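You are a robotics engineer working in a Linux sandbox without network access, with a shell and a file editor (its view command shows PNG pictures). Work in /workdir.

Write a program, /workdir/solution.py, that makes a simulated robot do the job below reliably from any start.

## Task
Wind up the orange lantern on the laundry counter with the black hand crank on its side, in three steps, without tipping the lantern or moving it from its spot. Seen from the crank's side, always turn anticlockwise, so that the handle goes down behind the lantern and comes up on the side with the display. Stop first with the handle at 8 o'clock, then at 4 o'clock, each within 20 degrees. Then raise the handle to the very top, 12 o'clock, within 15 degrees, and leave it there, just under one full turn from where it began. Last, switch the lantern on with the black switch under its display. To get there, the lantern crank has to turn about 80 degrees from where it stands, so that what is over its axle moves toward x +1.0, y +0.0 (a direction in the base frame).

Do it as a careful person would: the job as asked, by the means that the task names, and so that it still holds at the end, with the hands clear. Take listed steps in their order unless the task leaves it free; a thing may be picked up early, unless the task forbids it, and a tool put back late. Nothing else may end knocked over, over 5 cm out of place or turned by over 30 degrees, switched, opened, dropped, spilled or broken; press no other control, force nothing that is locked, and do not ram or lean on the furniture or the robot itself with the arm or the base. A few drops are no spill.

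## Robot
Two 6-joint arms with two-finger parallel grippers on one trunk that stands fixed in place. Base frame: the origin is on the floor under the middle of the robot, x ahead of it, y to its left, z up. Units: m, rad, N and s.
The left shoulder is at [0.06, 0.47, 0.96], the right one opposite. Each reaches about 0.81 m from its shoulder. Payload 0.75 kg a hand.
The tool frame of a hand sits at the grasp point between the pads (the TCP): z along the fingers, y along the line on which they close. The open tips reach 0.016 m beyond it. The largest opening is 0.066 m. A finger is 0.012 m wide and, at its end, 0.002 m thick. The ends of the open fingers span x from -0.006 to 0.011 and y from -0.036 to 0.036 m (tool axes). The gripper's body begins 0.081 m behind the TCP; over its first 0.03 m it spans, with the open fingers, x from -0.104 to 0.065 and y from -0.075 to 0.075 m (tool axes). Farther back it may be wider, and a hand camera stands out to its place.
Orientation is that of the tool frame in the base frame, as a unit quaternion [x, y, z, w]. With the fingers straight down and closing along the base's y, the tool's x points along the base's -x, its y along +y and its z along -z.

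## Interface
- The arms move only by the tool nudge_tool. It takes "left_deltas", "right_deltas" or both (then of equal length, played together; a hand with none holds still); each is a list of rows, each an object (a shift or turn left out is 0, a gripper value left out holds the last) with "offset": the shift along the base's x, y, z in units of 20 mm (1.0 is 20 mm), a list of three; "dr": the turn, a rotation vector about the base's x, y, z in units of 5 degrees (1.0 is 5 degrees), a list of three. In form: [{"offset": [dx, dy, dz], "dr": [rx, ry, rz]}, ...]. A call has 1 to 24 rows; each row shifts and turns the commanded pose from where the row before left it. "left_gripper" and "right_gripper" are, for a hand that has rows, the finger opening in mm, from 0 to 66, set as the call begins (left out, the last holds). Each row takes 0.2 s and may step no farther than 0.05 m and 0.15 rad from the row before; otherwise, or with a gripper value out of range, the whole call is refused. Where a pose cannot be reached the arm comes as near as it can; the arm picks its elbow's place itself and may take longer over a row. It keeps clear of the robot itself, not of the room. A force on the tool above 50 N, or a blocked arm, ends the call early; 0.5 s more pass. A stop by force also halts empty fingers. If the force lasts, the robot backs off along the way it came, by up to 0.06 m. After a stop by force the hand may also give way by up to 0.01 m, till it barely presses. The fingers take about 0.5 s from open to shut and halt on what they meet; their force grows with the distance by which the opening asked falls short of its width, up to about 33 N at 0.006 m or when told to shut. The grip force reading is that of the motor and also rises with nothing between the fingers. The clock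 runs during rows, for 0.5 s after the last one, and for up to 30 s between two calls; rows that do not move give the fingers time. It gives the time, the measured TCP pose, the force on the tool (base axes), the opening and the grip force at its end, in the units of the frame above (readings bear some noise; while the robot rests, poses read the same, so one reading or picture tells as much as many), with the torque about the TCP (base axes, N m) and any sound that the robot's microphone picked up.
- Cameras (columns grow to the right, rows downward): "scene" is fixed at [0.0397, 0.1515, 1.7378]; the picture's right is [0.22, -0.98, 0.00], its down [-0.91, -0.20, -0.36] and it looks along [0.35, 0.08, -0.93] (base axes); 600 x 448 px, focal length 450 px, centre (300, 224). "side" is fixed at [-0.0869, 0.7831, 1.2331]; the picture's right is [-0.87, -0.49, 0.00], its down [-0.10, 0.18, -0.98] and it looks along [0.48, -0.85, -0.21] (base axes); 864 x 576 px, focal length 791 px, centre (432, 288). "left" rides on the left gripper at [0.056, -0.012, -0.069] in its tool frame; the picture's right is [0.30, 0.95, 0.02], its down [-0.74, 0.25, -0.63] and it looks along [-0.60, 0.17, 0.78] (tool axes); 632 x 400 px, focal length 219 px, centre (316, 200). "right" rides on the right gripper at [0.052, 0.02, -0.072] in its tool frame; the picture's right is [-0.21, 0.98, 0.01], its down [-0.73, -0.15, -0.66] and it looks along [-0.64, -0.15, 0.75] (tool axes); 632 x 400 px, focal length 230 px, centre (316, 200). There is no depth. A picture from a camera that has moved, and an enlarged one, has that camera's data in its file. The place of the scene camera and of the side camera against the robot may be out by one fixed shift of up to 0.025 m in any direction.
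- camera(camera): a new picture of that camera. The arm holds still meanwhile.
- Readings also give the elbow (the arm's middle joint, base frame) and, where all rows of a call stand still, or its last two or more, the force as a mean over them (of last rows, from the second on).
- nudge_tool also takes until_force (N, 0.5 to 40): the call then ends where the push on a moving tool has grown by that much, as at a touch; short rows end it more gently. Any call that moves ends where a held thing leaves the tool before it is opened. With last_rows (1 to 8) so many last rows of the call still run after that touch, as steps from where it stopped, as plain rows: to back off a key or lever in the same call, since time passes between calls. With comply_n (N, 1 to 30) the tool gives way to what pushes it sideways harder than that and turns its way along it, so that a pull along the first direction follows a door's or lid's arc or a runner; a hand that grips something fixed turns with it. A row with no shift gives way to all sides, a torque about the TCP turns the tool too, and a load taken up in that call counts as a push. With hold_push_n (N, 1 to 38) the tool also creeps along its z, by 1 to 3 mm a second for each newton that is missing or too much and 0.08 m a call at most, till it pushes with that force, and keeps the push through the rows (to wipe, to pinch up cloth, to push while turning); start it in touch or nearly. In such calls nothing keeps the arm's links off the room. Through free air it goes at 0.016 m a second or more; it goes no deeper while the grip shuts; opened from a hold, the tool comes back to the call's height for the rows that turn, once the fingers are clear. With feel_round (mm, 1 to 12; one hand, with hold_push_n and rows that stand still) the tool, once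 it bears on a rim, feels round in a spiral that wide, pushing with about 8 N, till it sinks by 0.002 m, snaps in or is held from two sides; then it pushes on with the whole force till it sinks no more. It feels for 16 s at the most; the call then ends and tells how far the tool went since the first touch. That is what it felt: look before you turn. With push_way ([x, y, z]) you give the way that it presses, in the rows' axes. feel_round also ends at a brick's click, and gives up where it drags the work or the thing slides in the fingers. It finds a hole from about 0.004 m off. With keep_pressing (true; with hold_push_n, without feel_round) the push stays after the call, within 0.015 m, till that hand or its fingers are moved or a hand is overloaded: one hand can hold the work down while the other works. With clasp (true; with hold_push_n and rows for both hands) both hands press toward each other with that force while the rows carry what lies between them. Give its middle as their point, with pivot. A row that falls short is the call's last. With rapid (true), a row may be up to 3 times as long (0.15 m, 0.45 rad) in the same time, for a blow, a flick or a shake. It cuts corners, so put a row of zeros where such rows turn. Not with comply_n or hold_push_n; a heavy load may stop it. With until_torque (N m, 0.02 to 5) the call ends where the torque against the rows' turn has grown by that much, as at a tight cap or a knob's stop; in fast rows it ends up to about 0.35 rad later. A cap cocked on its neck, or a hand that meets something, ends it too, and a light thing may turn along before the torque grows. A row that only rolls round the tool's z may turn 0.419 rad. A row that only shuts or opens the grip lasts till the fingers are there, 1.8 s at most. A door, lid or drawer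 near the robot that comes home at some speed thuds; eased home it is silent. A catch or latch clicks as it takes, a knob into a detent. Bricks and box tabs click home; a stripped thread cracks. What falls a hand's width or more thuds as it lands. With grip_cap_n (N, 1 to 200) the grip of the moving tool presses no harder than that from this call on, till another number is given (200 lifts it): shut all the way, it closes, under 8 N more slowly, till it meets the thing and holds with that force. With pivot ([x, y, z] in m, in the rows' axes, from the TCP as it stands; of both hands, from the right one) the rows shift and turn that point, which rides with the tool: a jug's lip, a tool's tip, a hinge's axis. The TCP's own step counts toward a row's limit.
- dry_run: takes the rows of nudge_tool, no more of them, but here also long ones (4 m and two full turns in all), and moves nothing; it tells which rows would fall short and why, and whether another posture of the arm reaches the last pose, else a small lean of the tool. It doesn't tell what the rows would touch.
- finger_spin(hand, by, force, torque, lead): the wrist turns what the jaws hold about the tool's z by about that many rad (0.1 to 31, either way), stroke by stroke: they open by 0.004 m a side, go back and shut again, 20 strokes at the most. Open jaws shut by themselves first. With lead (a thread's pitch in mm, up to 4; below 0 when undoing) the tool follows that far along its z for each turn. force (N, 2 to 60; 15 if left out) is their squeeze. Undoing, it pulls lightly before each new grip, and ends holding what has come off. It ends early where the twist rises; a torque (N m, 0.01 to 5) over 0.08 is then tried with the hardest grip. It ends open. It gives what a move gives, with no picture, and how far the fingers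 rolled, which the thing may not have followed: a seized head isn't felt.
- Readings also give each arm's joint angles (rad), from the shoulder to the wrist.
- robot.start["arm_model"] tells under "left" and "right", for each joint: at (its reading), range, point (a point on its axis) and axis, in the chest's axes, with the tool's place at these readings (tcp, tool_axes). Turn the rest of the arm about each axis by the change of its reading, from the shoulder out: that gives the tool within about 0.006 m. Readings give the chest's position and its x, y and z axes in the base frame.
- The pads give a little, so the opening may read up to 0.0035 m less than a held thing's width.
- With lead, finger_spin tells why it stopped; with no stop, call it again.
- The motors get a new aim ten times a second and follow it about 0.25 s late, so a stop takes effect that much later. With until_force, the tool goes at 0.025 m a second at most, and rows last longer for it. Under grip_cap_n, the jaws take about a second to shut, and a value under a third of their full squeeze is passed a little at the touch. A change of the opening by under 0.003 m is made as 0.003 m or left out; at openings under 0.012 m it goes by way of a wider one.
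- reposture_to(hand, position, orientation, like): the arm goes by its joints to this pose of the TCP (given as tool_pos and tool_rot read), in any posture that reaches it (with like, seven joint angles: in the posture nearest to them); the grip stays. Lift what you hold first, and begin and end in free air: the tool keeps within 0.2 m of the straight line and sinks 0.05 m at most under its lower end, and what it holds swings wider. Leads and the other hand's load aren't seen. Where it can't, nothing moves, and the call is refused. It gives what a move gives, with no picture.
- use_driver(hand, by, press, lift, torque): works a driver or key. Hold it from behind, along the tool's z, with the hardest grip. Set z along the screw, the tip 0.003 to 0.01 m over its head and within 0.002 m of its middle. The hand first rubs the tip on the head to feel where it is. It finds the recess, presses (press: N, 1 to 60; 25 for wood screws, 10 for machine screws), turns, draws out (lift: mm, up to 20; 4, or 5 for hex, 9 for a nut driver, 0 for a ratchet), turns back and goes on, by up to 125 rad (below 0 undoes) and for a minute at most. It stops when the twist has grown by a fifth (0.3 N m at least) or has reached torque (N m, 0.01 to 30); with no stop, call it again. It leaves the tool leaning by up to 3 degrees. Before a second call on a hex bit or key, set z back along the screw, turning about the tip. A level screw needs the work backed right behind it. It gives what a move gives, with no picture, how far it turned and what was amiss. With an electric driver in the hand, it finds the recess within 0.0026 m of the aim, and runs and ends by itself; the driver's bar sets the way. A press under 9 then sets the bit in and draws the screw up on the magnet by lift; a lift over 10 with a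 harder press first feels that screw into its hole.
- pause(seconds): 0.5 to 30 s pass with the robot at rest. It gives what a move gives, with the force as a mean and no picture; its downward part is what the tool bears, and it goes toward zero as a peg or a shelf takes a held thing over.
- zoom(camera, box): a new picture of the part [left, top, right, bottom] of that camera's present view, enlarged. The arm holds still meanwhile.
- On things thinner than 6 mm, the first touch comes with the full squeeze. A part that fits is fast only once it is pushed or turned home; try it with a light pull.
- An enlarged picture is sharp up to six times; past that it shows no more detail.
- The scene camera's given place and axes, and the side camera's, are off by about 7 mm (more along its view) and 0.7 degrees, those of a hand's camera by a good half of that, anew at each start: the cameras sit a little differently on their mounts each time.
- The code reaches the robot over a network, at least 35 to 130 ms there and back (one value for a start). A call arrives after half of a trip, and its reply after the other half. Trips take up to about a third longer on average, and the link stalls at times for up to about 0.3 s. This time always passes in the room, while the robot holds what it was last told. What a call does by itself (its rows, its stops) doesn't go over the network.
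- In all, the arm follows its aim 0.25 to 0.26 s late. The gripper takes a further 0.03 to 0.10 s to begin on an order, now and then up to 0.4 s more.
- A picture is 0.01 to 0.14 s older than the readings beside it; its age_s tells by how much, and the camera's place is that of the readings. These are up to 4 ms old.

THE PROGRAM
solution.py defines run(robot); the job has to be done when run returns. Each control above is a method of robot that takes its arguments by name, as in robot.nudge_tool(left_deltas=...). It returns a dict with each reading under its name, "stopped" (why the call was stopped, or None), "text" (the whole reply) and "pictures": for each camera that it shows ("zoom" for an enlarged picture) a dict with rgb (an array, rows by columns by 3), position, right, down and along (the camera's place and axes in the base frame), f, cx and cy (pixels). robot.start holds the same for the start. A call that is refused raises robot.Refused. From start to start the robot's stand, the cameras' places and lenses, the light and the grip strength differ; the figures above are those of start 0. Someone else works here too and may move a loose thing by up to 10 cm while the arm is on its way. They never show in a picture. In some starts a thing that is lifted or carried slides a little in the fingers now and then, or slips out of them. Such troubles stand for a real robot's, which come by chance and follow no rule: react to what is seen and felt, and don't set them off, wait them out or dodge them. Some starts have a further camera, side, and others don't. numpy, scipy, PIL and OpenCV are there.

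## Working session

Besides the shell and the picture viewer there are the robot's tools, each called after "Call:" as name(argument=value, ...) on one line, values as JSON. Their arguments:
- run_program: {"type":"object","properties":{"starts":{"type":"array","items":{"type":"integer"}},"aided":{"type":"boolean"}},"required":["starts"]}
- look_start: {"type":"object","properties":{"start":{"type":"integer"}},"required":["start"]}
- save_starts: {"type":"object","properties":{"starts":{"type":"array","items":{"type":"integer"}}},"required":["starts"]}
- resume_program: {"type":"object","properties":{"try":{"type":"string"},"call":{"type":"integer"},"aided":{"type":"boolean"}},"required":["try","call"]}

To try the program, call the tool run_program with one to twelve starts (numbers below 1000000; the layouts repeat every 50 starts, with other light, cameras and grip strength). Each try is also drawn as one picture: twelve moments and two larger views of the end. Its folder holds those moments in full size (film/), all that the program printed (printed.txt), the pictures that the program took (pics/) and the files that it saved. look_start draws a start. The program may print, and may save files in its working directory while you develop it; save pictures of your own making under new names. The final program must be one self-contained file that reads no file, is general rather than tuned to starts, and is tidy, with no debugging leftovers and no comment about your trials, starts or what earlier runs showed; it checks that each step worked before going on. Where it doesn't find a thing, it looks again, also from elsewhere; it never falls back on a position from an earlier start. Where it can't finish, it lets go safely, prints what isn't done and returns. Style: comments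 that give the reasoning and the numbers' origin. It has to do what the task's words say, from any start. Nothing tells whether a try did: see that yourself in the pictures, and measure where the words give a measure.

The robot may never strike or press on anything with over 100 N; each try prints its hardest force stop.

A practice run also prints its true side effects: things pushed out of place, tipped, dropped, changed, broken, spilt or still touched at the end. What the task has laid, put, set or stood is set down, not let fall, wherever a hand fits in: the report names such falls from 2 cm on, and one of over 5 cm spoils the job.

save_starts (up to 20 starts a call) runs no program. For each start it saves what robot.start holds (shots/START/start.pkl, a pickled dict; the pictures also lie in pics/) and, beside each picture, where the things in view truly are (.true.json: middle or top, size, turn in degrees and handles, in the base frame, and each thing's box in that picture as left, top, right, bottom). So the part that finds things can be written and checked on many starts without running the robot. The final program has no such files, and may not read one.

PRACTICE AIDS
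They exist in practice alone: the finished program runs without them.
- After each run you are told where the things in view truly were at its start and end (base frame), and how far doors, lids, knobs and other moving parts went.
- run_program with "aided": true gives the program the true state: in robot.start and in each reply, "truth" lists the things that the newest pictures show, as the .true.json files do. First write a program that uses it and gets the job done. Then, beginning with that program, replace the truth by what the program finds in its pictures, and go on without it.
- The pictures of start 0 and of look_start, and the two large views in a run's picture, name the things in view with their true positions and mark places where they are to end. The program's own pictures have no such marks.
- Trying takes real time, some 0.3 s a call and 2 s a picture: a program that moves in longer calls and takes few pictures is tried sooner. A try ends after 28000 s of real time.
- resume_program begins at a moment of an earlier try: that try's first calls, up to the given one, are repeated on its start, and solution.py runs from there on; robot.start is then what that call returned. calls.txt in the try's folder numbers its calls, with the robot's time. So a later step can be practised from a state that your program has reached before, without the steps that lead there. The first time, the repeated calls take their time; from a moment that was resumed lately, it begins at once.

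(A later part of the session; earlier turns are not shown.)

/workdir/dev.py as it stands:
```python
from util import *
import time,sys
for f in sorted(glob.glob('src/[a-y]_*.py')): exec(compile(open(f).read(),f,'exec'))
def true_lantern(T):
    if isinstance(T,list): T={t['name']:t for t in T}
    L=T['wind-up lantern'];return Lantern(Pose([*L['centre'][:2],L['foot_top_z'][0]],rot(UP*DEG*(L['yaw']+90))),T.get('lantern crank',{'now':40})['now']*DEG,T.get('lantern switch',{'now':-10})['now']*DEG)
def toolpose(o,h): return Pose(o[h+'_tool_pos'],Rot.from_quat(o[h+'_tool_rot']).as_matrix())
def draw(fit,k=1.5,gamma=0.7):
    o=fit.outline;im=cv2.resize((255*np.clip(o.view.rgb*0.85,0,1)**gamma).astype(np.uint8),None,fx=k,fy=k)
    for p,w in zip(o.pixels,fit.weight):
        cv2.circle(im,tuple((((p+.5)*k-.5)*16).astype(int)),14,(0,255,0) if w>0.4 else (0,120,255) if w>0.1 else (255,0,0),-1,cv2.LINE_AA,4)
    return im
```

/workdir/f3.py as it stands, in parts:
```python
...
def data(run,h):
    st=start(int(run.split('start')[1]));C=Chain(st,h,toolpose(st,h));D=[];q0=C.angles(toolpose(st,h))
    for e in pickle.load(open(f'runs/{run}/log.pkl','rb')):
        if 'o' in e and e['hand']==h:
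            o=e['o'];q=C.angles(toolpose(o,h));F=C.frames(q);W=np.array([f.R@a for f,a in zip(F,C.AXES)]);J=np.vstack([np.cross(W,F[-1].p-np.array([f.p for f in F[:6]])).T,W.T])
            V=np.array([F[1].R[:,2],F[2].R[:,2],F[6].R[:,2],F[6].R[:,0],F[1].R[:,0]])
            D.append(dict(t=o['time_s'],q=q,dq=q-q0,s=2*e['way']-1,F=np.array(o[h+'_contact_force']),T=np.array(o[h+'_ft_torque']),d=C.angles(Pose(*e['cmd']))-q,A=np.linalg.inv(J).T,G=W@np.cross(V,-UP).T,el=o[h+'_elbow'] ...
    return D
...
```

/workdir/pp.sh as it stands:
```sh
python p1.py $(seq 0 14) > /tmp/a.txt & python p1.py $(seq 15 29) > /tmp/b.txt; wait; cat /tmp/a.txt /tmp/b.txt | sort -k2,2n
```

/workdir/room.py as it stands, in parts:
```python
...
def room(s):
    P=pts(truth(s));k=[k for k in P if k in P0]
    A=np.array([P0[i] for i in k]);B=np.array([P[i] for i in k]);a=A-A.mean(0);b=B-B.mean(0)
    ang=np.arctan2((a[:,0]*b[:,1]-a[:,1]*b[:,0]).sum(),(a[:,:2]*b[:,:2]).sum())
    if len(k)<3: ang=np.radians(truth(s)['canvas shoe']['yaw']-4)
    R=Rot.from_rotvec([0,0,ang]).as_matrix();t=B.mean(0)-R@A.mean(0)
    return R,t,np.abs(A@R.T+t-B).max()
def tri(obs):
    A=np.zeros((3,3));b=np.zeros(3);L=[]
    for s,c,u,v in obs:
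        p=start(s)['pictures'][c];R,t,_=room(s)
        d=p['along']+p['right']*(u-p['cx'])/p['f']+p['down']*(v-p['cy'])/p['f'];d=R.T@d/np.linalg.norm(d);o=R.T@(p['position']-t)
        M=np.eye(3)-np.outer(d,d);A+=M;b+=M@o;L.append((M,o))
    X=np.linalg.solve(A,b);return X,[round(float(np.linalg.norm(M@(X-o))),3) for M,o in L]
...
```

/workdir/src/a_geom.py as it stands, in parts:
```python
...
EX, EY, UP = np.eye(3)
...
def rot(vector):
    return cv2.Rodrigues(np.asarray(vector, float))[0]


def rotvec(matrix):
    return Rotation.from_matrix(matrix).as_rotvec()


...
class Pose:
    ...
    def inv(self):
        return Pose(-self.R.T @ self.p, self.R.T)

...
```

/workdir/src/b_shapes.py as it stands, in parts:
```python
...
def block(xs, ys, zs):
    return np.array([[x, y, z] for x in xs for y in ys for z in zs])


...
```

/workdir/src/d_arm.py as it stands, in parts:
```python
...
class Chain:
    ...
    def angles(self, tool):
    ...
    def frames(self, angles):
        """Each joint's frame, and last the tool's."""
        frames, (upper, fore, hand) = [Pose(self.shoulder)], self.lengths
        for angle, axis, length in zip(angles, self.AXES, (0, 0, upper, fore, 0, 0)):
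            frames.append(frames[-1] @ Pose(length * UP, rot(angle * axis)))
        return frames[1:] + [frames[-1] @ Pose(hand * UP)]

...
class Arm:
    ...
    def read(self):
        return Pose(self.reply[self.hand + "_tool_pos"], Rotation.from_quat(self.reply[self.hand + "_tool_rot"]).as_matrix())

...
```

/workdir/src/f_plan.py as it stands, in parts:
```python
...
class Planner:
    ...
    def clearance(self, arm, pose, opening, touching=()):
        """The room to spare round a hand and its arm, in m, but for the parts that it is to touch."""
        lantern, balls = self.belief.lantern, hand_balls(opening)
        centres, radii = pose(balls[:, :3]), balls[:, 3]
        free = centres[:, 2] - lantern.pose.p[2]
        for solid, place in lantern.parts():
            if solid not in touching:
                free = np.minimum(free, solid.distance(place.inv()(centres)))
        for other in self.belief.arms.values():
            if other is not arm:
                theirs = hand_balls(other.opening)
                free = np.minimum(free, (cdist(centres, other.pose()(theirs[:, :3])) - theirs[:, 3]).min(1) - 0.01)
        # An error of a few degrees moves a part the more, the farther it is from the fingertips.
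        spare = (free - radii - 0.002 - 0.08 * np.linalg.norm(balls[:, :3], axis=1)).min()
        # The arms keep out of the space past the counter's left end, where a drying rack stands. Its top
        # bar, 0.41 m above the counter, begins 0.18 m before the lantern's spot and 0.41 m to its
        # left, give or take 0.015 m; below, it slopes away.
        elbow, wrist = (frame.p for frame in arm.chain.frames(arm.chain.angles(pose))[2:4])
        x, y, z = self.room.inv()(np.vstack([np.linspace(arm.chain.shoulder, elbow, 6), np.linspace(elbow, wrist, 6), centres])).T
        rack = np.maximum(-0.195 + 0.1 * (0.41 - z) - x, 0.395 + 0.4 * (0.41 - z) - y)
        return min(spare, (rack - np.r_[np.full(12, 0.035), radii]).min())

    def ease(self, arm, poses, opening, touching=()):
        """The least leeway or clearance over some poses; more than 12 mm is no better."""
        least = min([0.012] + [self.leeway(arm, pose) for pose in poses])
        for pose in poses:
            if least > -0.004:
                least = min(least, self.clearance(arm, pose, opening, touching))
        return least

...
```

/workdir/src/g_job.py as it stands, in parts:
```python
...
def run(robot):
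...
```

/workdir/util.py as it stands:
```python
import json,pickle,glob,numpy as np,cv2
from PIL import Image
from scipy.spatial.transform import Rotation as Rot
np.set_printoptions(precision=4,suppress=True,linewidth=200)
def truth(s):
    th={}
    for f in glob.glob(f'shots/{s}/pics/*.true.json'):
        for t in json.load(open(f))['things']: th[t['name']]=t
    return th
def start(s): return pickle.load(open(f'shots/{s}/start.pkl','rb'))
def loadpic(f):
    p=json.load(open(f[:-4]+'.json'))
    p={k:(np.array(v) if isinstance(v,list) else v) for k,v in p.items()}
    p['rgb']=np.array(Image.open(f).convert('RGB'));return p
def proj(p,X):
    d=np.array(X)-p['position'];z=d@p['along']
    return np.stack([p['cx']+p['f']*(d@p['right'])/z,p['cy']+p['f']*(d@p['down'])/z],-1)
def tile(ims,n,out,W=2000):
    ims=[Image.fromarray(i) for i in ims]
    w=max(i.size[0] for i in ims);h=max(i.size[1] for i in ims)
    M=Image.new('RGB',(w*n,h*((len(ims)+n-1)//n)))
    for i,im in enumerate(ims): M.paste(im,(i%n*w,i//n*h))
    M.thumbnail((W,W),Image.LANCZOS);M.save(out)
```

```bash
cd /workdir && grep -n -A1 NOTE runs/017_start3/trace.txt | cut -c1-420; cat > r1.py <<'E'
from f3 import *
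from room import *
np.set_printoptions(precision=3)
top=tri([(17,'side',686,135),(24,'side',631,90),(15,'side',178,159),(9,'side',816,69)])
for run in('017_start3','017_start1','017_start19'):
  s=int(run.split('start')[1]);R,t,e=room(s);T=R@top[0]+t;Rr=R@rot(UP*np.arctan2(.12,.99));print(run,T,np.degrees(rotvec(Rr)),truth(s)['wind-up lantern']['centre'])
  L=[e for e in pickle.load(open(f'runs/{run}/log.pkl','rb')) if 'o' in e and e['hand']=='left']
  for d,e in zip(data(run,'left'),L):
    el=Rr.T@(d['el']-T)
    if el[1]>-.1 or 'leant' in e['o']['text']: print(d['t'],d['q'][:3],el,Rr.T@(d['fr'][2].p-T),'HIT' if 'leant' in e['o']['text'] else '')
E
python r1.py; cat runs/017_start3/printed.txt | tail -5; ls runs/017_start3 runs/017_start3/film
```

```text
25:NOTE None {'the left upper arm leant on something, up to 9 N': ''}
26- 78.2 l 20  err [-0.8 -1.  -4.4] [1.4 0.8 0.7] F [-8  1  1] w 0.066 || crank 40.0 sw -10.0 d[0 0] yaw +0 tilt 0
27:NOTE None {'the left upper arm leant on something, up to 10 N': ''}
28- 83.3 l 19  err [-7.6 -2.4 -3.6] [ 0.1  1.9 -1.8] F [19 -5  1] w 0.066 || crank 40.0 sw -10.0 d[0 0] yaw +0 tilt 0
--
30:NOTE None {'the left upper arm leant on something, up to 14 N': ''}
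31- 90.9 l 18  err [ 5.1 -3.2 -2.9] [ 1.1 -0.2  1.9] F [-21   4  -2] w 0.066 || crank 40.0 sw -10.0 d[0 0] yaw +0 tilt 0
--
38:NOTE None {'the left upper arm leant on something, up to 11 N': ''}
39-120.4 l 17  err [ 5.8 -4.2  3.8] [-0.9 -1.1  1.3] F [-23   5  -4] w 0.066 || crank 40.0 sw -10.0 d[0 0] yaw +0 tilt 0
017_start3 [0.252 0.486 1.292] [0.000 0.000 3.526] [0.455, 0.078, 0.989]
5.8 [-0.505  0.037  1.479] [-0.183 -0.009 -0.026] [-0.184 -0.010 -0.026] 
15.2 [-0.314  0.436  1.412] [-0.073 -0.051 -0.055] [-0.073 -0.051 -0.054] 
17.9 [-0.372  0.534  1.094] [-0.052 -0.068 -0.069] [-0.052 -0.069 -0.068] 
20.1 [-0.349  0.464  1.273] [-0.068 -0.059 -0.058] [-0.067 -0.058 -0.058] 
22.6 [-0.412  0.475  1.127] [-0.069 -0.067 -0.060] [-0.069 -0.067 -0.060] 
26.0 [-0.628  0.042  1.804] [-0.184 -0.012 -0.026] [-0.183 -0.012 -0.026] 
28.1 [-0.615  0.114  1.779] [-0.166 -0.025 -0.028] [-0.166 -0.025 -0.028] 
31.8 [-0.375  0.283  1.889] [-0.116 -0.039 -0.038] [-0.116 -0.040 -0.038] 
34.3 [-0.353  0.200  1.917] [-0.137 -0.028 -0.032] [-0.137 -0.028 -0.032] 
37.6 [-0.319  0.528  1.501] [-0.049 -0.061 -0.068] [-0.050 -0.061 -0.068] 
42.4 [-0.301  0.977  0.411] [ 0.045 -0.093 -0.162] [ 0.044 -0.094 -0.160] 
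48.5 [-0.465  0.153  1.963] [-0.153 -0.027 -0.030] [-0.153 -0.027 -0.029] 
52.3 [-0.332  0.395  1.512] [-0.085 -0.048 -0.050] [-0.084 -0.049 -0.049] 
55.0 [-0.326  0.535  1.405] [-0.049 -0.063 -0.069] [-0.049 -0.062 -0.069] 
57.8 [-0.498  0.207  1.490] [-0.140 -0.037 -0.033] [-0.140 -0.037 -0.032] 
62.6 [-0.469  0.117  1.884] [-0.162 -0.022 -0.028] [-0.162 -0.022 -0.028] 
65.7 [-0.425  0.145  1.924] [-0.154 -0.024 -0.029] [-0.154 -0.024 -0.029] 
70.0 [-0.500  0.118  1.727] [-0.162 -0.023 -0.028] [-0.162 -0.023 -0.028] 
73.0 [-0.431  0.374  1.380] [-0.094 -0.057 -0.047] [-0.094 -0.056 -0.047] 
78.2 [-0.249  0.845  1.064] [ 0.025 -0.073 -0.129] [ 0.025 -0.074 -0.129] HIT
83.3 [-0.302  0.394  1.418] [-0.083 -0.046 -0.050] [-0.083 -0.045 -0.049] HIT
86.1 [-0.419  0.349  1.558] [-0.100 -0.052 -0.045] [-0.100 -0.052 -0.044] 
90.9 [-0.229  0.768  1.156] [ 0.011 -0.064 -0.112] [ 0.011 -0.064 -0.112] HIT
93.2 [-0.264  0.873  1.066] [ 0.029 -0.079 -0.135] [ 0.029 -0.079 -0.135] 
98.7 [-0.485  0.258  1.393] [-0.126 -0.045 -0.036] [-0.126 -0.044 -0.036] 
103.4 [-0.312  1.009  0.836] [ 0.048 -0.098 -0.169] [ 0.048 -0.098 -0.169] 
108.3 [-0.443  0.521  0.971] [-0.059 -0.077 -0.067] [-0.060 -0.077 -0.066] 
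112.0 [-0.251  0.551  1.379] [-0.041 -0.053 -0.072] [-0.041 -0.053 -0.071] 
115.6 [-0.258  0.618  1.469] [-0.025 -0.059 -0.083] [-0.025 -0.059 -0.082] 
120.4 [-0.220  0.842  0.860] [ 0.025 -0.067 -0.128] [ 0.026 -0.067 -0.128] HIT
123.2 [-0.267  0.656  1.165] [-0.016 -0.064 -0.090] [-0.016 -0.064 -0.089] 
127.8 [-0.364  0.157  1.869] [-0.150 -0.024 -0.030] [-0.150 -0.023 -0.030] 
132.0 [-0.316  0.676  1.192] [-0.015 -0.074 -0.094] [-0.015 -0.074 -0.093] 
136.4 [-0.341  0.151  1.849] [-0.151 -0.021 -0.030] [-0.151 -0.022 -0.029] 
140.5 [-0.462  0.472  1.064] [-0.072 -0.073 -0.060] [-0.072 -0.073 -0.059] 
143.5 [-0.509  0.347  1.505] [-0.105 -0.060 -0.044] [-0.106 -0.060 -0.044] 
148.3 [-0.268  0.948  0.599] [ 0.042 -0.084 -0.154] [ 0.042 -0.084 -0.153] 
151.6 [-0.482  0.394  1.220] [-0.093 -0.064 -0.050] [-0.093 -0.064 -0.049] 
155.3 [-0.267  0.646  1.323] [-0.018 -0.064 -0.088] [-0.019 -0.063 -0.088] 
160.0 [-0.523  0.161  1.709] [-0.152 -0.031 -0.030] [-0.152 -0.031 -0.030] 
165.5 [-0.240  0.848  1.185] [ 0.026 -0.071 -0.130] [ 0.026 -0.072 -0.129] 
169.5 [-0.324  0.621  1.080] [-0.028 -0.071 -0.083] [-0.028 -0.070 -0.083] 
173.2 [-0.246  0.781  1.040] [ 0.012 -0.069 -0.115] [ 0.012 -0.069 -0.114] 
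178.5 [-0.544  0.150  1.816] [-0.156 -0.030 -0.030] [-0.155 -0.030 -0.029] 
180.9 [-0.605  0.091  1.906] [-0.171 -0.021 -0.027] [-0.171 -0.021 -0.027] 
184.0 [-0.380  0.386  1.376] [-0.089 -0.053 -0.049] [-0.089 -0.053 -0.048] 
188.2 [-0.511  0.034  1.486] [-0.184 -0.009 -0.026] [-0.184 -0.009 -0.026] 
017_start1 [0.323 0.466 1.288] [ 0.000  0.000 -4.674] [0.48, 0.047, 0.985]
6.0 [-0.592  0.201  1.303] [-0.209 -0.047 -0.028] [-0.210 -0.047 -0.028] 
15.8 [-0.344  0.659  1.093] [-0.082 -0.066 -0.086] [-0.082 -0.066 -0.086] 
18.5 [-0.429  0.787  0.695] [-0.059 -0.091 -0.112] [-0.059 -0.091 -0.112] 
21.0 [-0.398  0.699  0.942] [-0.075 -0.078 -0.094] [-0.076 -0.079 -0.094] 
23.6 [-0.455  0.723  0.750] [-0.074 -0.091 -0.099] [-0.075 -0.091 -0.099] 
27.4 [-0.609  0.222  1.613] [-0.205 -0.052 -0.030] [-0.205 -0.051 -0.030] 
29.7 [-0.613  0.271  1.610] [-0.192 -0.059 -0.033] [-0.192 -0.059 -0.033] 
33.1 [-0.402  0.456  1.667] [-0.135 -0.060 -0.053] [-0.135 -0.060 -0.053] 
35.6 [-0.378  0.378  1.693] [-0.155 -0.051 -0.044] [-0.155 -0.050 -0.044] 
39.1 [-0.368  0.722  1.198] [-0.070 -0.075 -0.098] [-0.069 -0.074 -0.098] 
42.7 [-0.474  0.322  1.761] [-0.174 -0.054 -0.038] [-0.173 -0.054 -0.038] 
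47.0 [-0.379  0.606  1.213] [-0.096 -0.069 -0.077] [-0.097 -0.068 -0.077] 
50.1 [-0.379  0.743  1.077] [-0.065 -0.078 -0.103] [-0.065 -0.078 -0.103] 
53.2 [-0.514  0.386  1.269] [-0.159 -0.066 -0.045] [-0.158 -0.066 -0.045] 
57.2 [-0.484  0.301  1.677] [-0.180 -0.053 -0.036] [-0.180 -0.053 -0.036] 
60.0 [-0.440  0.321  1.717] [-0.173 -0.051 -0.038] [-0.173 -0.051 -0.038] 
64.2 [-0.510  0.295  1.531] [-0.183 -0.054 -0.035] [-0.182 -0.054 -0.035] 
67.3 [-0.461  0.581  1.084] [-0.107 -0.080 -0.072] [-0.107 -0.079 -0.072] 
72.2 [-0.310  1.149  0.525] [ 0.009 -0.080 -0.203] [ 0.009 -0.081 -0.203] 
77.6 [-0.348  0.620  1.081] [-0.091 -0.065 -0.079] [-0.091 -0.064 -0.079] 
82.3 [-0.644  0.285  1.889] [-0.190 -0.063 -0.034] [-0.190 -0.063 -0.034] 
86.7 [-0.452  0.529  1.286] [-0.119 -0.073 -0.064] [-0.119 -0.073 -0.064] 
91.2 [-0.294  1.028  0.710] [-0.006 -0.073 -0.170] [-0.007 -0.072 -0.170] 
93.8 [-0.329  1.175  0.508] [ 0.011 -0.086 -0.210] [ 0.011 -0.086 -0.210] 
99.5 [-0.508  0.458  1.148] [-0.140 -0.073 -0.054] [-0.140 -0.073 -0.054] 
105.9 [-0.310  0.761  1.031] [-0.057 -0.065 -0.106] [-0.058 -0.065 -0.106] 
109.6 [-0.311  0.810  1.133] [-0.047 -0.068 -0.117] [-0.047 -0.068 -0.117] 
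114.2 [-0.325  0.913  0.752] [-0.028 -0.075 -0.141] [-0.028 -0.076 -0.141] 
119.1 [-0.392  0.353  1.635] [-0.163 -0.049 -0.041] [-0.162 -0.050 -0.041] 
123.7 [-0.368  0.921  0.819] [-0.030 -0.086 -0.143] [-0.029 -0.086 -0.143] 
128.1 [-0.376  0.340  1.629] [-0.165 -0.046 -0.040] [-0.165 -0.047 -0.040] 
132.2 [-0.495  0.715  0.693] [-0.080 -0.098 -0.097] [-0.079 -0.098 -0.097] 
135.4 [-0.528  0.535  1.251] [-0.122 -0.085 -0.065] [-0.122 -0.085 -0.065] 
139.1 [-0.509  0.609  0.927] [-0.103 -0.090 -0.077] [-0.104 -0.090 -0.077] 
142.8 [-0.326  0.870  0.945] [-0.037 -0.074 -0.131] [-0.036 -0.074 -0.131] 
147.4 [-0.533  0.342  1.522] [-0.171 -0.062 -0.040] [-0.171 -0.062 -0.040] 
152.3 [-0.300  1.103  0.710] [ 0.004 -0.077 -0.191] [ 0.004 -0.076 -0.190] 
156.3 [-0.381  0.895  0.610] [-0.034 -0.088 -0.137] [-0.035 -0.088 -0.137] 
160.3 [-0.306  1.090  0.456] [ 0.001 -0.078 -0.186] [ 0.001 -0.078 -0.186] 
165.8 [-0.544  0.330  1.627] [-0.174 -0.061 -0.039] [-0.174 -0.061 -0.039] 
168.4 [-0.600  0.260  1.720] [-0.195 -0.056 -0.032] [-0.195 -0.056 -0.032] 
171.8 [-0.425  0.588  1.114] [-0.104 -0.074 -0.073] [-0.103 -0.074 -0.073] 
174.7 [-0.383  0.366  1.546] [-0.159 -0.050 -0.042] [-0.158 -0.050 -0.042] 
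177.3 [-0.408  0.434  1.508] [-0.141 -0.058 -0.050] [-0.141 -0.058 -0.050] 
181.8 [-0.406  1.014  0.358] [-0.017 -0.099 -0.166] [-0.017 -0.100 -0.166] 
185.8 [-0.589  0.193  1.313] [-0.212 -0.045 -0.028] [-0.212 -0.046 -0.028] 
017_start19 [0.291 0.453 1.302] [ 0.000  0.000 -4.366] [0.442, 0.026, 0.999]
6.5 [-0.674  0.128  1.377] [-0.200 -0.022 -0.039] [-0.199 -0.022 -0.038] 
16.3 [-0.402  0.549  1.217] [-0.080 -0.051 -0.081] [-0.080 -0.051 -0.081] 
19.0 [-0.452  0.668  0.859] [-0.056 -0.070 -0.102] [-0.055 -0.070 -0.102] 
21.5 [-0.433  0.581  1.062] [-0.075 -0.060 -0.086] [-0.074 -0.059 -0.086] 
23.9 [-0.494  0.615  0.881] [-0.070 -0.072 -0.092] [-0.070 -0.072 -0.092] 
27.5 [-0.677  0.140  1.669] [-0.197 -0.025 -0.039] [-0.196 -0.025 -0.039] 
29.6 [-0.680  0.203  1.647] [-0.181 -0.035 -0.042] [-0.181 -0.035 -0.042] 
33.1 [-0.453  0.351  1.748] [-0.134 -0.039 -0.055] [-0.134 -0.039 -0.055] 
35.6 [-0.431  0.282  1.766] [-0.152 -0.030 -0.048] [-0.152 -0.030 -0.048] 
39.0 [-0.401  0.625  1.340] [-0.062 -0.058 -0.094] [-0.062 -0.058 -0.094] 
42.3 [-0.537  0.233  1.835] [-0.169 -0.032 -0.044] [-0.168 -0.032 -0.044] 
45.8 [-0.415  0.511  1.318] [-0.091 -0.050 -0.075] [-0.091 -0.050 -0.075] 
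48.5 [-0.414  0.636  1.211] [-0.060 -0.061 -0.096] [-0.060 -0.061 -0.096] 
51.3 [-0.570  0.317  1.324] [-0.148 -0.045 -0.051] [-0.148 -0.046 -0.051] 
55.9 [-0.541  0.203  1.749] [-0.177 -0.028 -0.042] [-0.176 -0.028 -0.042] 
58.5 [-0.500  0.230  1.781] [-0.168 -0.029 -0.044] [-0.168 -0.029 -0.044] 
62.7 [-0.564  0.215  1.583] [-0.174 -0.031 -0.043] [-0.174 -0.031 -0.043] 
65.6 [-0.505  0.490  1.187] [-0.101 -0.061 -0.072] [-0.101 -0.060 -0.072] 
70.1 [-0.344  0.970  0.820] [ 0.011 -0.067 -0.169] [ 0.012 -0.067 -0.169] 
75.1 [-0.385  0.507  1.226] [-0.090 -0.046 -0.075] [-0.090 -0.046 -0.074] 
77.8 [-0.496  0.448  1.399] [-0.110 -0.055 -0.066] [-0.111 -0.054 -0.066] 
82.3 [-0.322  0.889  0.941] [-0.001 -0.058 -0.149] [-0.001 -0.058 -0.149] 
84.6 [-0.359  0.998  0.807] [ 0.015 -0.072 -0.176] [ 0.015 -0.072 -0.176] 
90.0 [-0.550  0.373  1.188] [-0.133 -0.051 -0.057] [-0.132 -0.051 -0.057] 
94.7 [-0.394  1.196  0.469] [ 0.039 -0.089 -0.230] [ 0.039 -0.089 -0.230] 
99.6 [-0.531  0.663  0.700] [-0.063 -0.083 -0.101] [-0.063 -0.083 -0.101] 
103.0 [-0.347  0.637  1.197] [-0.056 -0.049 -0.096] [-0.056 -0.049 -0.096] 
107.0 [-0.347  0.720  1.278] [-0.037 -0.055 -0.112] [-0.037 -0.054 -0.112] 
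112.0 [-0.311  1.016  0.544] [ 0.022 -0.061 -0.181] [ 0.021 -0.061 -0.181] 
115.1 [-0.359  0.791  0.923] [-0.023 -0.061 -0.127] [-0.023 -0.061 -0.127] 
119.8 [-0.446  0.243  1.732] [-0.163 -0.027 -0.045] [-0.163 -0.027 -0.045] 
124.4 [-0.402  0.799  0.949] [-0.023 -0.071 -0.129] [-0.024 -0.071 -0.128] 
128.9 [-0.425  0.247  1.707] [-0.161 -0.026 -0.045] [-0.161 -0.026 -0.045] 
132.9 [-0.536  0.609  0.826] [-0.074 -0.078 -0.091] [-0.075 -0.078 -0.091] 
135.4 [-0.555  0.518  1.040] [-0.097 -0.070 -0.076] [-0.097 -0.070 -0.076] 
139.1 [-0.357  0.742  1.125] [-0.033 -0.057 -0.117] [-0.033 -0.058 -0.116] 
143.7 [-0.586  0.256  1.557] [-0.165 -0.039 -0.046] [-0.164 -0.038 -0.046] 
148.1 [-0.333  0.966  0.952] [ 0.012 -0.064 -0.168] [ 0.012 -0.064 -0.168] 
152.1 [-0.414  0.764  0.792] [-0.032 -0.071 -0.121] [-0.032 -0.070 -0.121] 
156.1 [-0.339  0.916  0.783] [ 0.003 -0.064 -0.155] [ 0.003 -0.063 -0.155] 
161.4 [-0.603  0.239  1.697] [-0.170 -0.037 -0.045] [-0.169 -0.037 -0.045] 
163.9 [-0.665  0.165  1.778] [-0.190 -0.029 -0.040] [-0.190 -0.028 -0.040] 
167.0 [-0.459  0.495  1.218] [-0.097 -0.055 -0.073] [-0.097 -0.055 -0.073] 
169.9 [-0.430  0.279  1.618] [-0.153 -0.030 -0.048] [-0.153 -0.030 -0.048] 
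172.4 [-0.455  0.338  1.601] [-0.138 -0.038 -0.053] [-0.137 -0.038 -0.053] 
176.4 [-0.441  0.835  0.649] [-0.020 -0.081 -0.137] [-0.020 -0.081 -0.137] 
179.9 [-0.671  0.127  1.383] [-0.200 -0.022 -0.039] [-0.200 -0.022 -0.038] 
Not done: x
{'tilt': 0, 'back': 0, 'top': 40.0, 'shift': 0, 'yaw': 0, 't': 252.8} || crank 40.0 sw -10.0 d[0 0] yaw +0 tilt 0
runs/017_start3:
calls.txt
film
film.png
log.pkl
pics
printed.txt
solution.py
trace.txt

runs/017_start3/film:
00_0s.png
01_11s.png
02_32s.png
03_48s.png
04_70s.png
05_91s.png
06_116s.png
07_141s.png
08_169s.png
09_188s.png
10_223s.png
11_253s.png
```

```bash
cd /workdir && python - <<'E'
from util import *
ims=[np.array(Image.open(f).convert('RGB')) for f in ['runs/017_start3/film/00_0s.png','runs/017_start3/film/05_91s.png']]+[start(s)['pictures']['side']['rgb'] for s in (17,24)]
tile(ims,2,'pics/a.png',1700)
for n in('tea towel','hand towel'): print(truth(3)[n])
E
```

```text
{'name': 'tea towel', 'centre': [0.63, 0.495, 1.192], 'corners': [[0.769, 0.518, 1.221], [0.498, 0.508, 1.204], [0.486, 0.481, 1.114], [0.768, 0.487, 1.28]], 'top_z': 1.299, 'own_corners': [[0.487, 0.484, 1.089], [0.76, 0.486, 1.098], [0.768, 0.516, 1.09], [0.496, 0.504, 1.1]], 'lies_open': 0.12}
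{'name': 'hand towel', 'centre': [0.49, 0.571, 0.939], 'corners': [[0.654, 0.597, 1.057], [0.332, 0.584, 0.884], [0.32, 0.538, 0.822], [0.657, 0.567, 1.062]], 'top_z': 1.065, 'own_corners': [[0.32, 0.538, 0.822], [0.641, 0.568, 0.811], [0.652, 0.584, 0.843], [0.336, 0.586, 0.823]], 'lies_open': 0.12, 'box': [450, 98, 632, 400]}
```

View /workdir/pics/a.png

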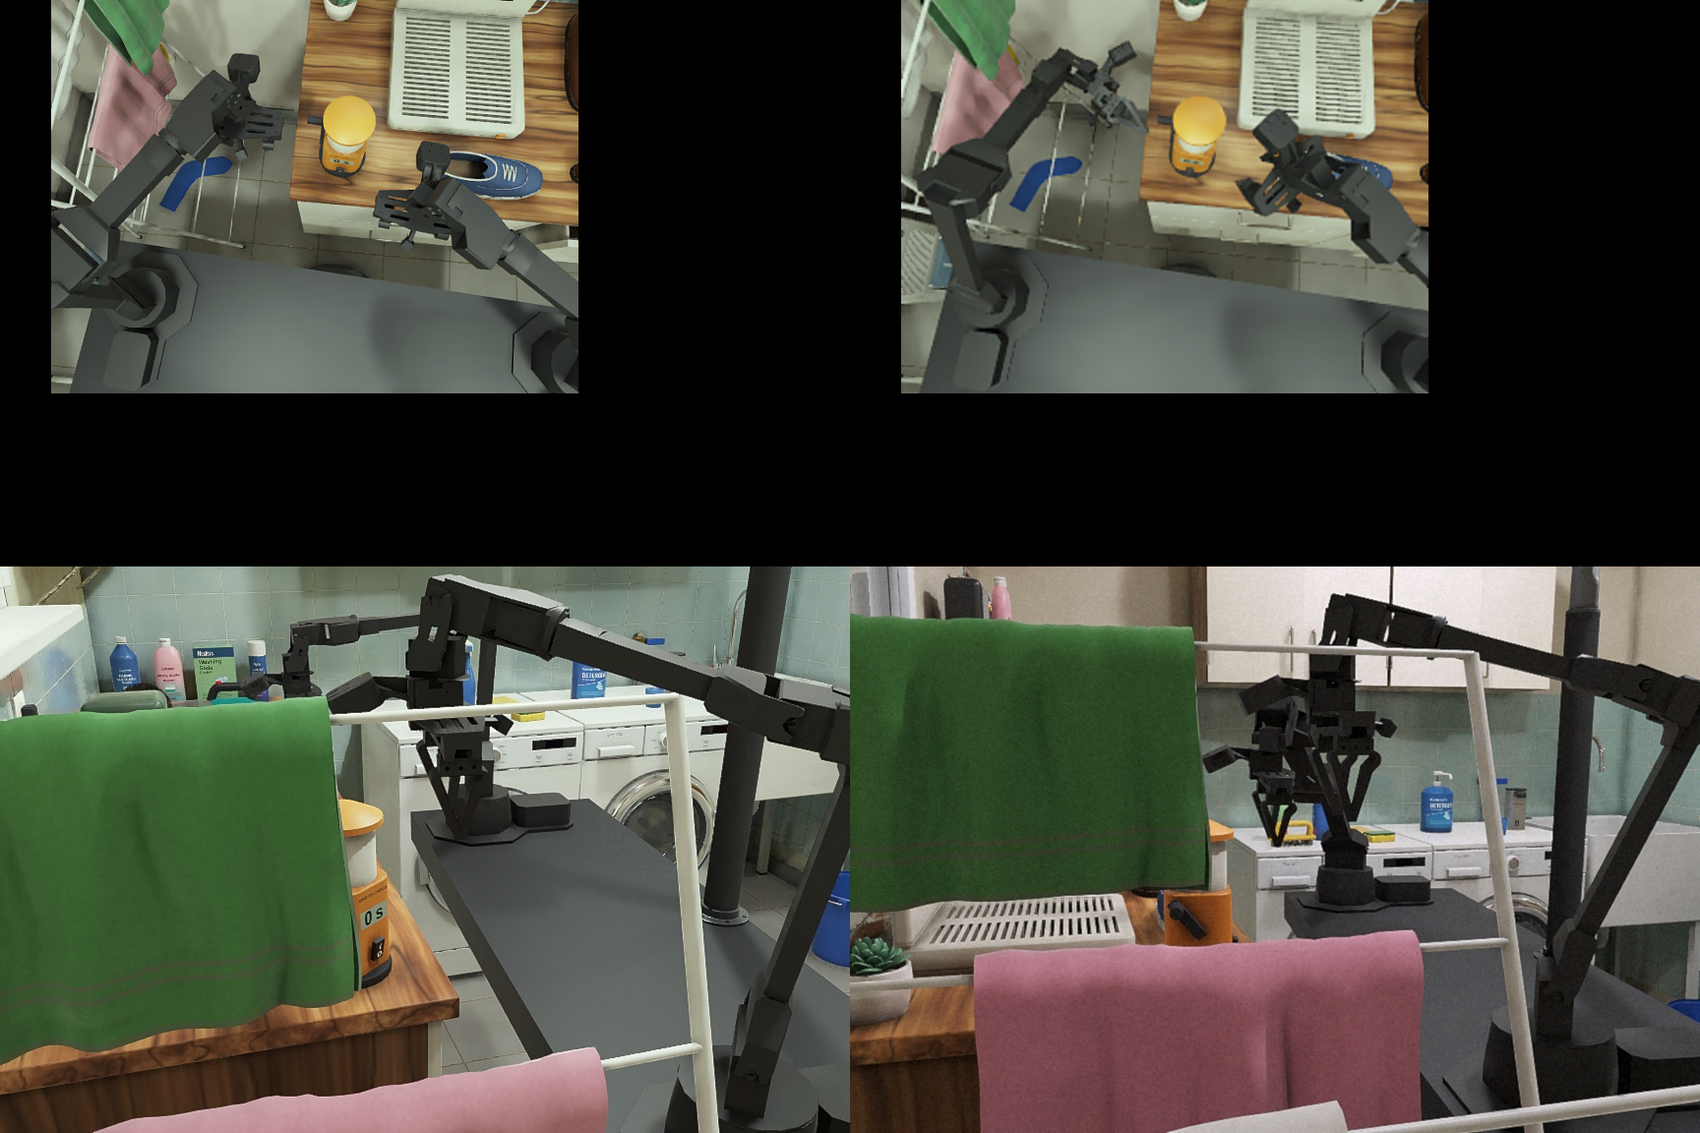

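```bash
cd /workdir && cat > r2.py <<'E'
from dev import *
from room import *
top=tri([(17,'side',686,135),(24,'side',631,90),(15,'side',178,159),(9,'side',816,69)]);mid=tri([(17,'side',714,492),(24,'side',670,380),(10,'side',211,239),(8,'side',266,222)]);print(top,mid)
ims=[]
for s,f in((3,None),(3,'runs/017_start3/film/05_91s.png'),(0,None),(19,None)):
    R,t,e=room(s);p=start(s)['pictures']['scene'];im=p['rgb'] if f is None else np.array(Image.open(f).convert('RGB'));print(im.shape,e,R@top[0]+t,R@mid[0]+t)
    if f: w=int(im.shape[0]*600/448);x=(im.shape[1]-w)//2;im=im[:,x:x+w]
    im=cv2.resize(im,(1200,896));im=np.pad(im,((0,0),(300,0),(0,0)))
    for X in(top[0],mid[0],top[0]+[.2,.024,0]): cv2.circle(im,tuple((proj(p,R@X+t)*2+[300,0]).astype(int)),6,(255,0,0),2)
    ims.append(im[:750,:900])
tile(ims,2,'pics/a.png',1500)
E
python r2.py
```

```text
(array([0.2081, 0.5328, 1.2977]), [0.002, 0.004, 0.003, 0.004]) (array([0.2194, 0.6298, 1.0696]), [0.015, 0.009, 0.012, 0.03])
(448, 600, 3) 0.0008999999999999009 [0.2525 0.4855 1.2918] [0.2695 0.5817 1.0637]
(400, 640, 3) 0.0008999999999999009 [0.2525 0.4855 1.2918] [0.2695 0.5817 1.0637]
(448, 600, 3) 0.0 [0.2081 0.5328 1.2977] [0.2194 0.6298 1.0696]
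(448, 600, 3) 0.0008333333333332416 [0.291  0.4528 1.3019] [0.321  0.5458 1.0737]
```

View /workdir/pics/a.png

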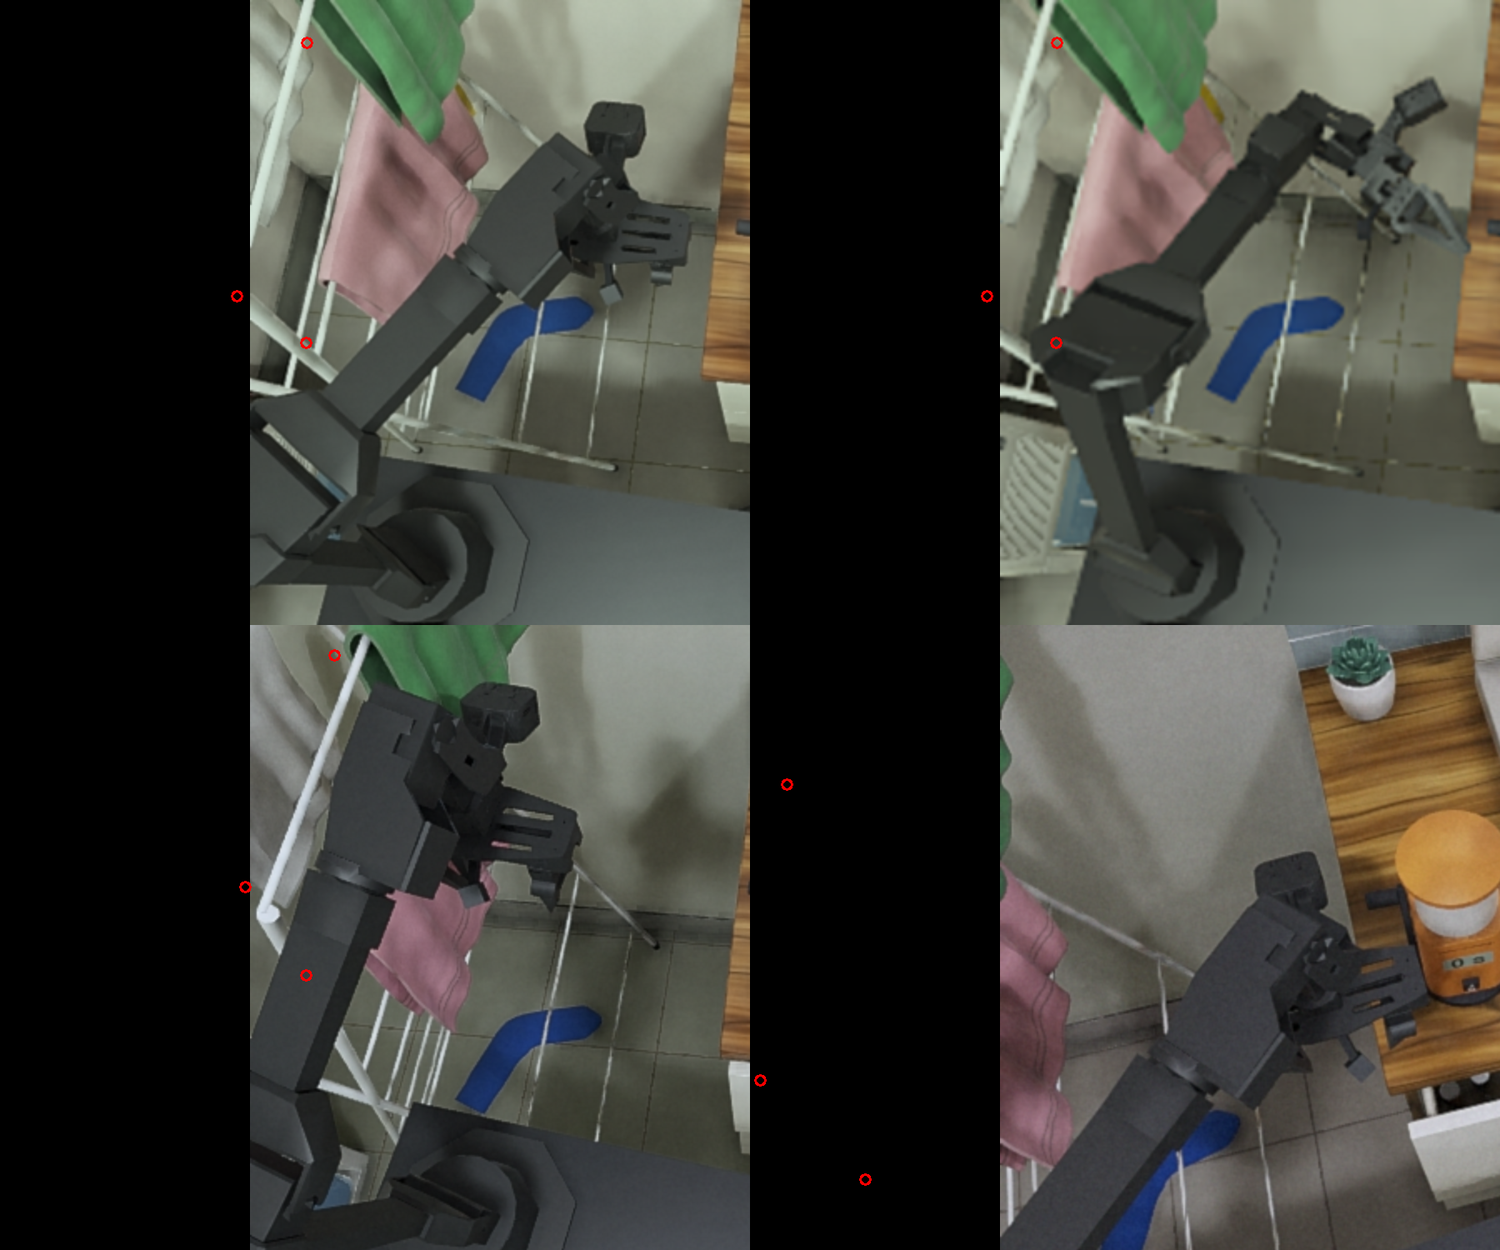

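```bash
cd /workdir && cat > r1.py <<'E'
from f3 import *
from room import *
np.set_printoptions(precision=3)
top=tri([(17,'side',686,135),(24,'side',631,90),(15,'side',178,159),(9,'side',816,69)])
for run in sys.argv[1:]:
  s=int(run.split('start')[1]);R,t,e=room(s%50);T=R@top[0]+t;Rr=R@rot(UP*np.arctan2(.12,.99));print(run,Rr.T@(T-truth(s%50)['wind-up lantern']['centre']))
  L=[e for e in pickle.load(open(f'runs/{run}/log.pkl','rb')) if 'o' in e and e['hand']=='left'];out=[]
  for d,e in zip(data(run,'left'),L):
    B=d['fr'][1](block((-.059,),(-.03,.03),(.294,)).tolist()+block((0,),(-.03,.03),(.306,)).tolist());x,y,z=((B-T)@Rr).T
    h=np.linspace(0,.4,81);c=cdist(np.c_[x,y,z],np.c_[0*h,.34*h,-h]).min()-.035;w=np.maximum(-x,-.34*z-y).min()-.035
    if c<.035 or 'leant' in e['o']['text']: out.append('%.0f/%.0f%s'%(c*1000,w*1000,'HIT' if 'leant' in e['o']['text'] else ''))
  print(*out)
if not sys.argv[1:]:
  for s in range(30):
    R,t,e=room(s);T=R@top[0]+t;Rr=R@rot(UP*np.arctan2(.12,.99));print(s,truth(s)['wind-up lantern']['yaw'],(Rr.T@(T-truth(s)['wind-up lantern']['centre']))[:2],end='; ')
E
python r1.py 017_start3 017_start1 017_start19 014_start3; python r1.py
```

```text
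017_start3 [-0.177  0.419  0.303]
31/21 31/23 25/27HIT 44/38HIT 19/13HIT 30/33 21/13 23/24 19/21HIT 28/23 27/25 23/25 34/33 21/18
017_start1 [-0.190  0.405  0.303]

017_start19 [-0.183  0.414  0.303]
35/35 30/20 34/18 32/28 31/34 34/33 32/32 33/27
014_start3 [-0.177  0.419  0.303]
34/31 35/29 34/36
0 -89.0 [-0.185  0.406]; 1 -94.0 [-0.190  0.405]; 2 -37.0 [-0.163  0.410]; 3 -91.0 [-0.177  0.419]; 4 -41.0 [-0.178  0.420]; 5 -96.0 [-0.190  0.418]; 6 -126.0 [-0.177  0.417]; 7 -36.0 [-0.186  0.398]; 8 -45.0 [-0.189  0.386]; 9 -89.0 [-0.186  0.413]; 10 -51.0 [-0.169  0.412]; 11 -93.0 [-0.181  0.421]; 12 -139.0 [-0.177  0.396]; 13 -141.0 [-0.184  0.401]; 14 -87.0 [-0.187  0.411]; 15 -95.0 [-0.181  0.406]; 16 -86.0 [-0.175  0.405]; 17 -137.0 [-0.177  0.406]; 18 -40.0 [-0.191  0.416]; 19 -97.0 [-0.183  0.414]; 20 -147.0 [-0.173  0.407]; 21 -93.0 [-0.192  0.412]; 22 -46.0 [-0.181  0.414]; 23 -83.0 [-0.170  0.403]; 24 -91.0 [-0.178  0.424]; 25 -35.0 [-0.188  0.402]; 26 -138.0 [-0.174  0.408]; 27 -142.0 [-0.179  0.417]; 28 -125.0 [-0.171  0.422]; 29 -92.0 [-0.172  0.422]; 
```

```bash
cd /workdir && python - <<'E'
import re
p='src/f_plan.py';s=open(p).read()
a=s.index("        # The arms keep out of");b=s.index("    def ease(")
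s=s[:a]+'''        # The arms keep out of the space past the counter's left end, where a drying rack stands. Its top
        # bar, 0.41 m above the counter, begins 0.2 m before the lantern's spot and 0.39 m to its left,
        # give or take 0.015 m; below, it slopes away. The elbow's housing is the arm's widest part.
        shoulder, elbow, wrist = arm.chain.frames(arm.chain.angles(pose))[1:4]
        limb = np.vstack([shoulder(block((-0.06, 0), (-0.03, 0.03), (0.3,))), np.linspace(elbow.p, wrist.p, 5)])
        x, y, z = self.room.inv()(np.vstack([limb, centres])).T
        gaps = np.array([-0.21 - x, 0.375 + 0.34 * (0.41 - z) - y])
        rack = np.linalg.norm(np.maximum(gaps, 0), axis=0) + np.minimum(gaps.max(0), 0)
        return min(spare, (rack - np.r_[np.full(len(limb), 0.035), radii]).min())

'''+s[b:]
open(p,'w').write(s)
E
time sh pp.sh
```

```text
20 -147 c65 v12 62/98:20e10*40 54/94:15e6 58/90:15e3 54/82:8e1 <j0.1 4s> 42/54:7e12*63 42/54:15e3 | 42/54:15e7 42/50:17e3 42/46:22e0 46/42:22e1 42/38:22e5 46/38:22e11 | 46/38:23e11 46/38:23e11 50/42:23e12 50/46:23e12 50/50:23e10 | sw 0 25 e12 24 26s
27 -142 c63 v11 there is no clear way for the left hand 9s
13 -141 c106 v6 70/102:11e2*32 70/94:8e2 70/94:8e2 70/90:4e3 70/90:4e2 70/90:4e-1 no grip on the handle is within reach 6s
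12 -139 c63 v12 38/54:20e10 38/54:20e9 38/54:20e9 38/50:20e10 | 38/50:24e10 38/42:32e5 38/34:32e2 38/30:32e10 | 26/42:38e8 50/42:38e7 62/50:38e5 | sw -10 25 e12 24 18s
26 -138 c18 v10 there is no clear way for the left hand 7s
17 -137 c32 v13 there is no clear way for the left hand 8s
6 -126 c51 v9 there is no clear way for the left hand 7s
28 -125 c22 v9 there is no clear way for the left hand 7s
19 -97 c59 v10 38/42:80e7*25 | 38/22:40e9 38/34:80e4 | 38/6:115e8 | sw 0 25 e12 <j0.1 5s> 37 18s
5 -96 c39 v13 42/102:40e9*30 46/82:20e8 there is no clear way for the left hand 14s
15 -95 c-11 v15 38/38:80e10*25 | 38/26:40e10 38/34:80e3 | 34/6:115e9 | sw 0 25 e12 35 16s
1 -94 c87 v9 34/46:80e9*28 | 38/26:40e10 38/34:80e4 | 34/2:115e9 | sw 0 25 e12 <j0.1 4s> 37 17s
11 -93 c56 v12 50/26:80e1 | 54/-22:20e12 42/30:50e-0 42/-2:50e0 | there is no clear way for the left hand 13s
21 -93 c99 v12 38/46:80e10*27 | 38/26:40e10 38/34:80e4 | 34/2:115e9 | sw 0 25 e12 37 14s
29 -92 c41 v9 62/98:27e6*37 62/94:27e0 there is no clear way for the left hand 12s
24 -91 c33 v12 there is no clear way for the right hand 3s
3 -91 c31 v9 <j0.1 4s> 46/106:40e3*31 46/86:20e3 there is no clear way for the left hand 16s
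0 -89 c7 v12 46/30:80e2 | 42/26:60e0 42/10:60e0 | 42/22:115e0 | sw 0 25 e12 there is no clear way for the left hand 18s
9 -89 c82 v6 34/106:40e8*33 42/78:13e11 46/74:13e2 46/66:7e4 46/66:7e-1 | <j0.1 3s> 42/42:40e0*59 42/30:40e0 38/38:40e5 | 38/34:38e10 42/38:38e10 42/42:38e5 | sw 0 25 e12 <j0.1 4s> 37 28s
14 -87 c96 v12 38/38:80e10*33 | 38/26:40e10 42/30:80e0 | 38/6:115e10 | sw 0 25 e12 35 16s
16 -86 c47 v10 there is no clear way for the left hand 5s
23 -83 c69 v15 38/38:80e9*33 | 38/26:40e10 42/30:80e0 | 38/6:115e10 | sw -10 25 e12 36 16s
10 -51 c90 v12 54/-10:40e12 42/-6:40e10 | 46/-14:24e11 42/-10:24e4 42/-10:24e-0 42/-18:24e2 38/-22:24e7 | 38/-26:58e9 46/-50:57e11 | sw -30 25 e12 <j0.1 4s> 38 25s
22 -46 c64 v11 54/-14:40e12 42/-6:40e10 | 46/-14:24e11 42/-10:24e4 42/-10:24e-0 42/-18:24e2 42/-26:24e5 | 38/-30:58e7 46/-50:57e11 | sw -40 25 e12 39 22s
8 -45 c22 v10 38/102:80e10*25 | 34/50:40e7 34/38:40e1 34/38:40e1 | 38/46:38e9 26/82:77e3 | sw -30 25 e12 19 19s
4 -41 c100 v10 30/98:80e9*27 | 34/50:40e4 42/42:27e3 42/38:27e3 38/38:27e8 | 26/42:38e8 38/-34:77e10*47 | sw -30 20 e4 42 22s
18 -40 c60 v9 34/102:80e9*26 | 38/50:30e9 38/42:30e3 42/38:30e1 38/38:30e8 | 30/46:38e8 30/86:77e0 | sw -30 20 e4 19 18s
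2 -37 c48 v11 38/102:80e9*25 | 34/46:40e7 38/38:27e3 38/34:27e4 38/38:27e10 | 30/42:38e9 26/82:77e3 | sw -20 20 e4 21 20s
7 -36 c76 v12 38/102:80e10*25 | 38/54:40e5 38/38:27e3 38/34:27e4 34/34:27e6 | 26/38:38e8 34/-38:77e9*49 | sw -30 20 e2 43 19s
25 -35 c80 v12 34/102:80e9*26 | 34/50:40e6 38/38:27e3 38/34:27e4 34/34:27e6 | 26/34:38e8 <j0.1 6s> 34/-38:77e9*52 | sw -50 20 e-0 45 24s
real	4m19.039s
user	7m41.594s
sys	0m1.229s
```

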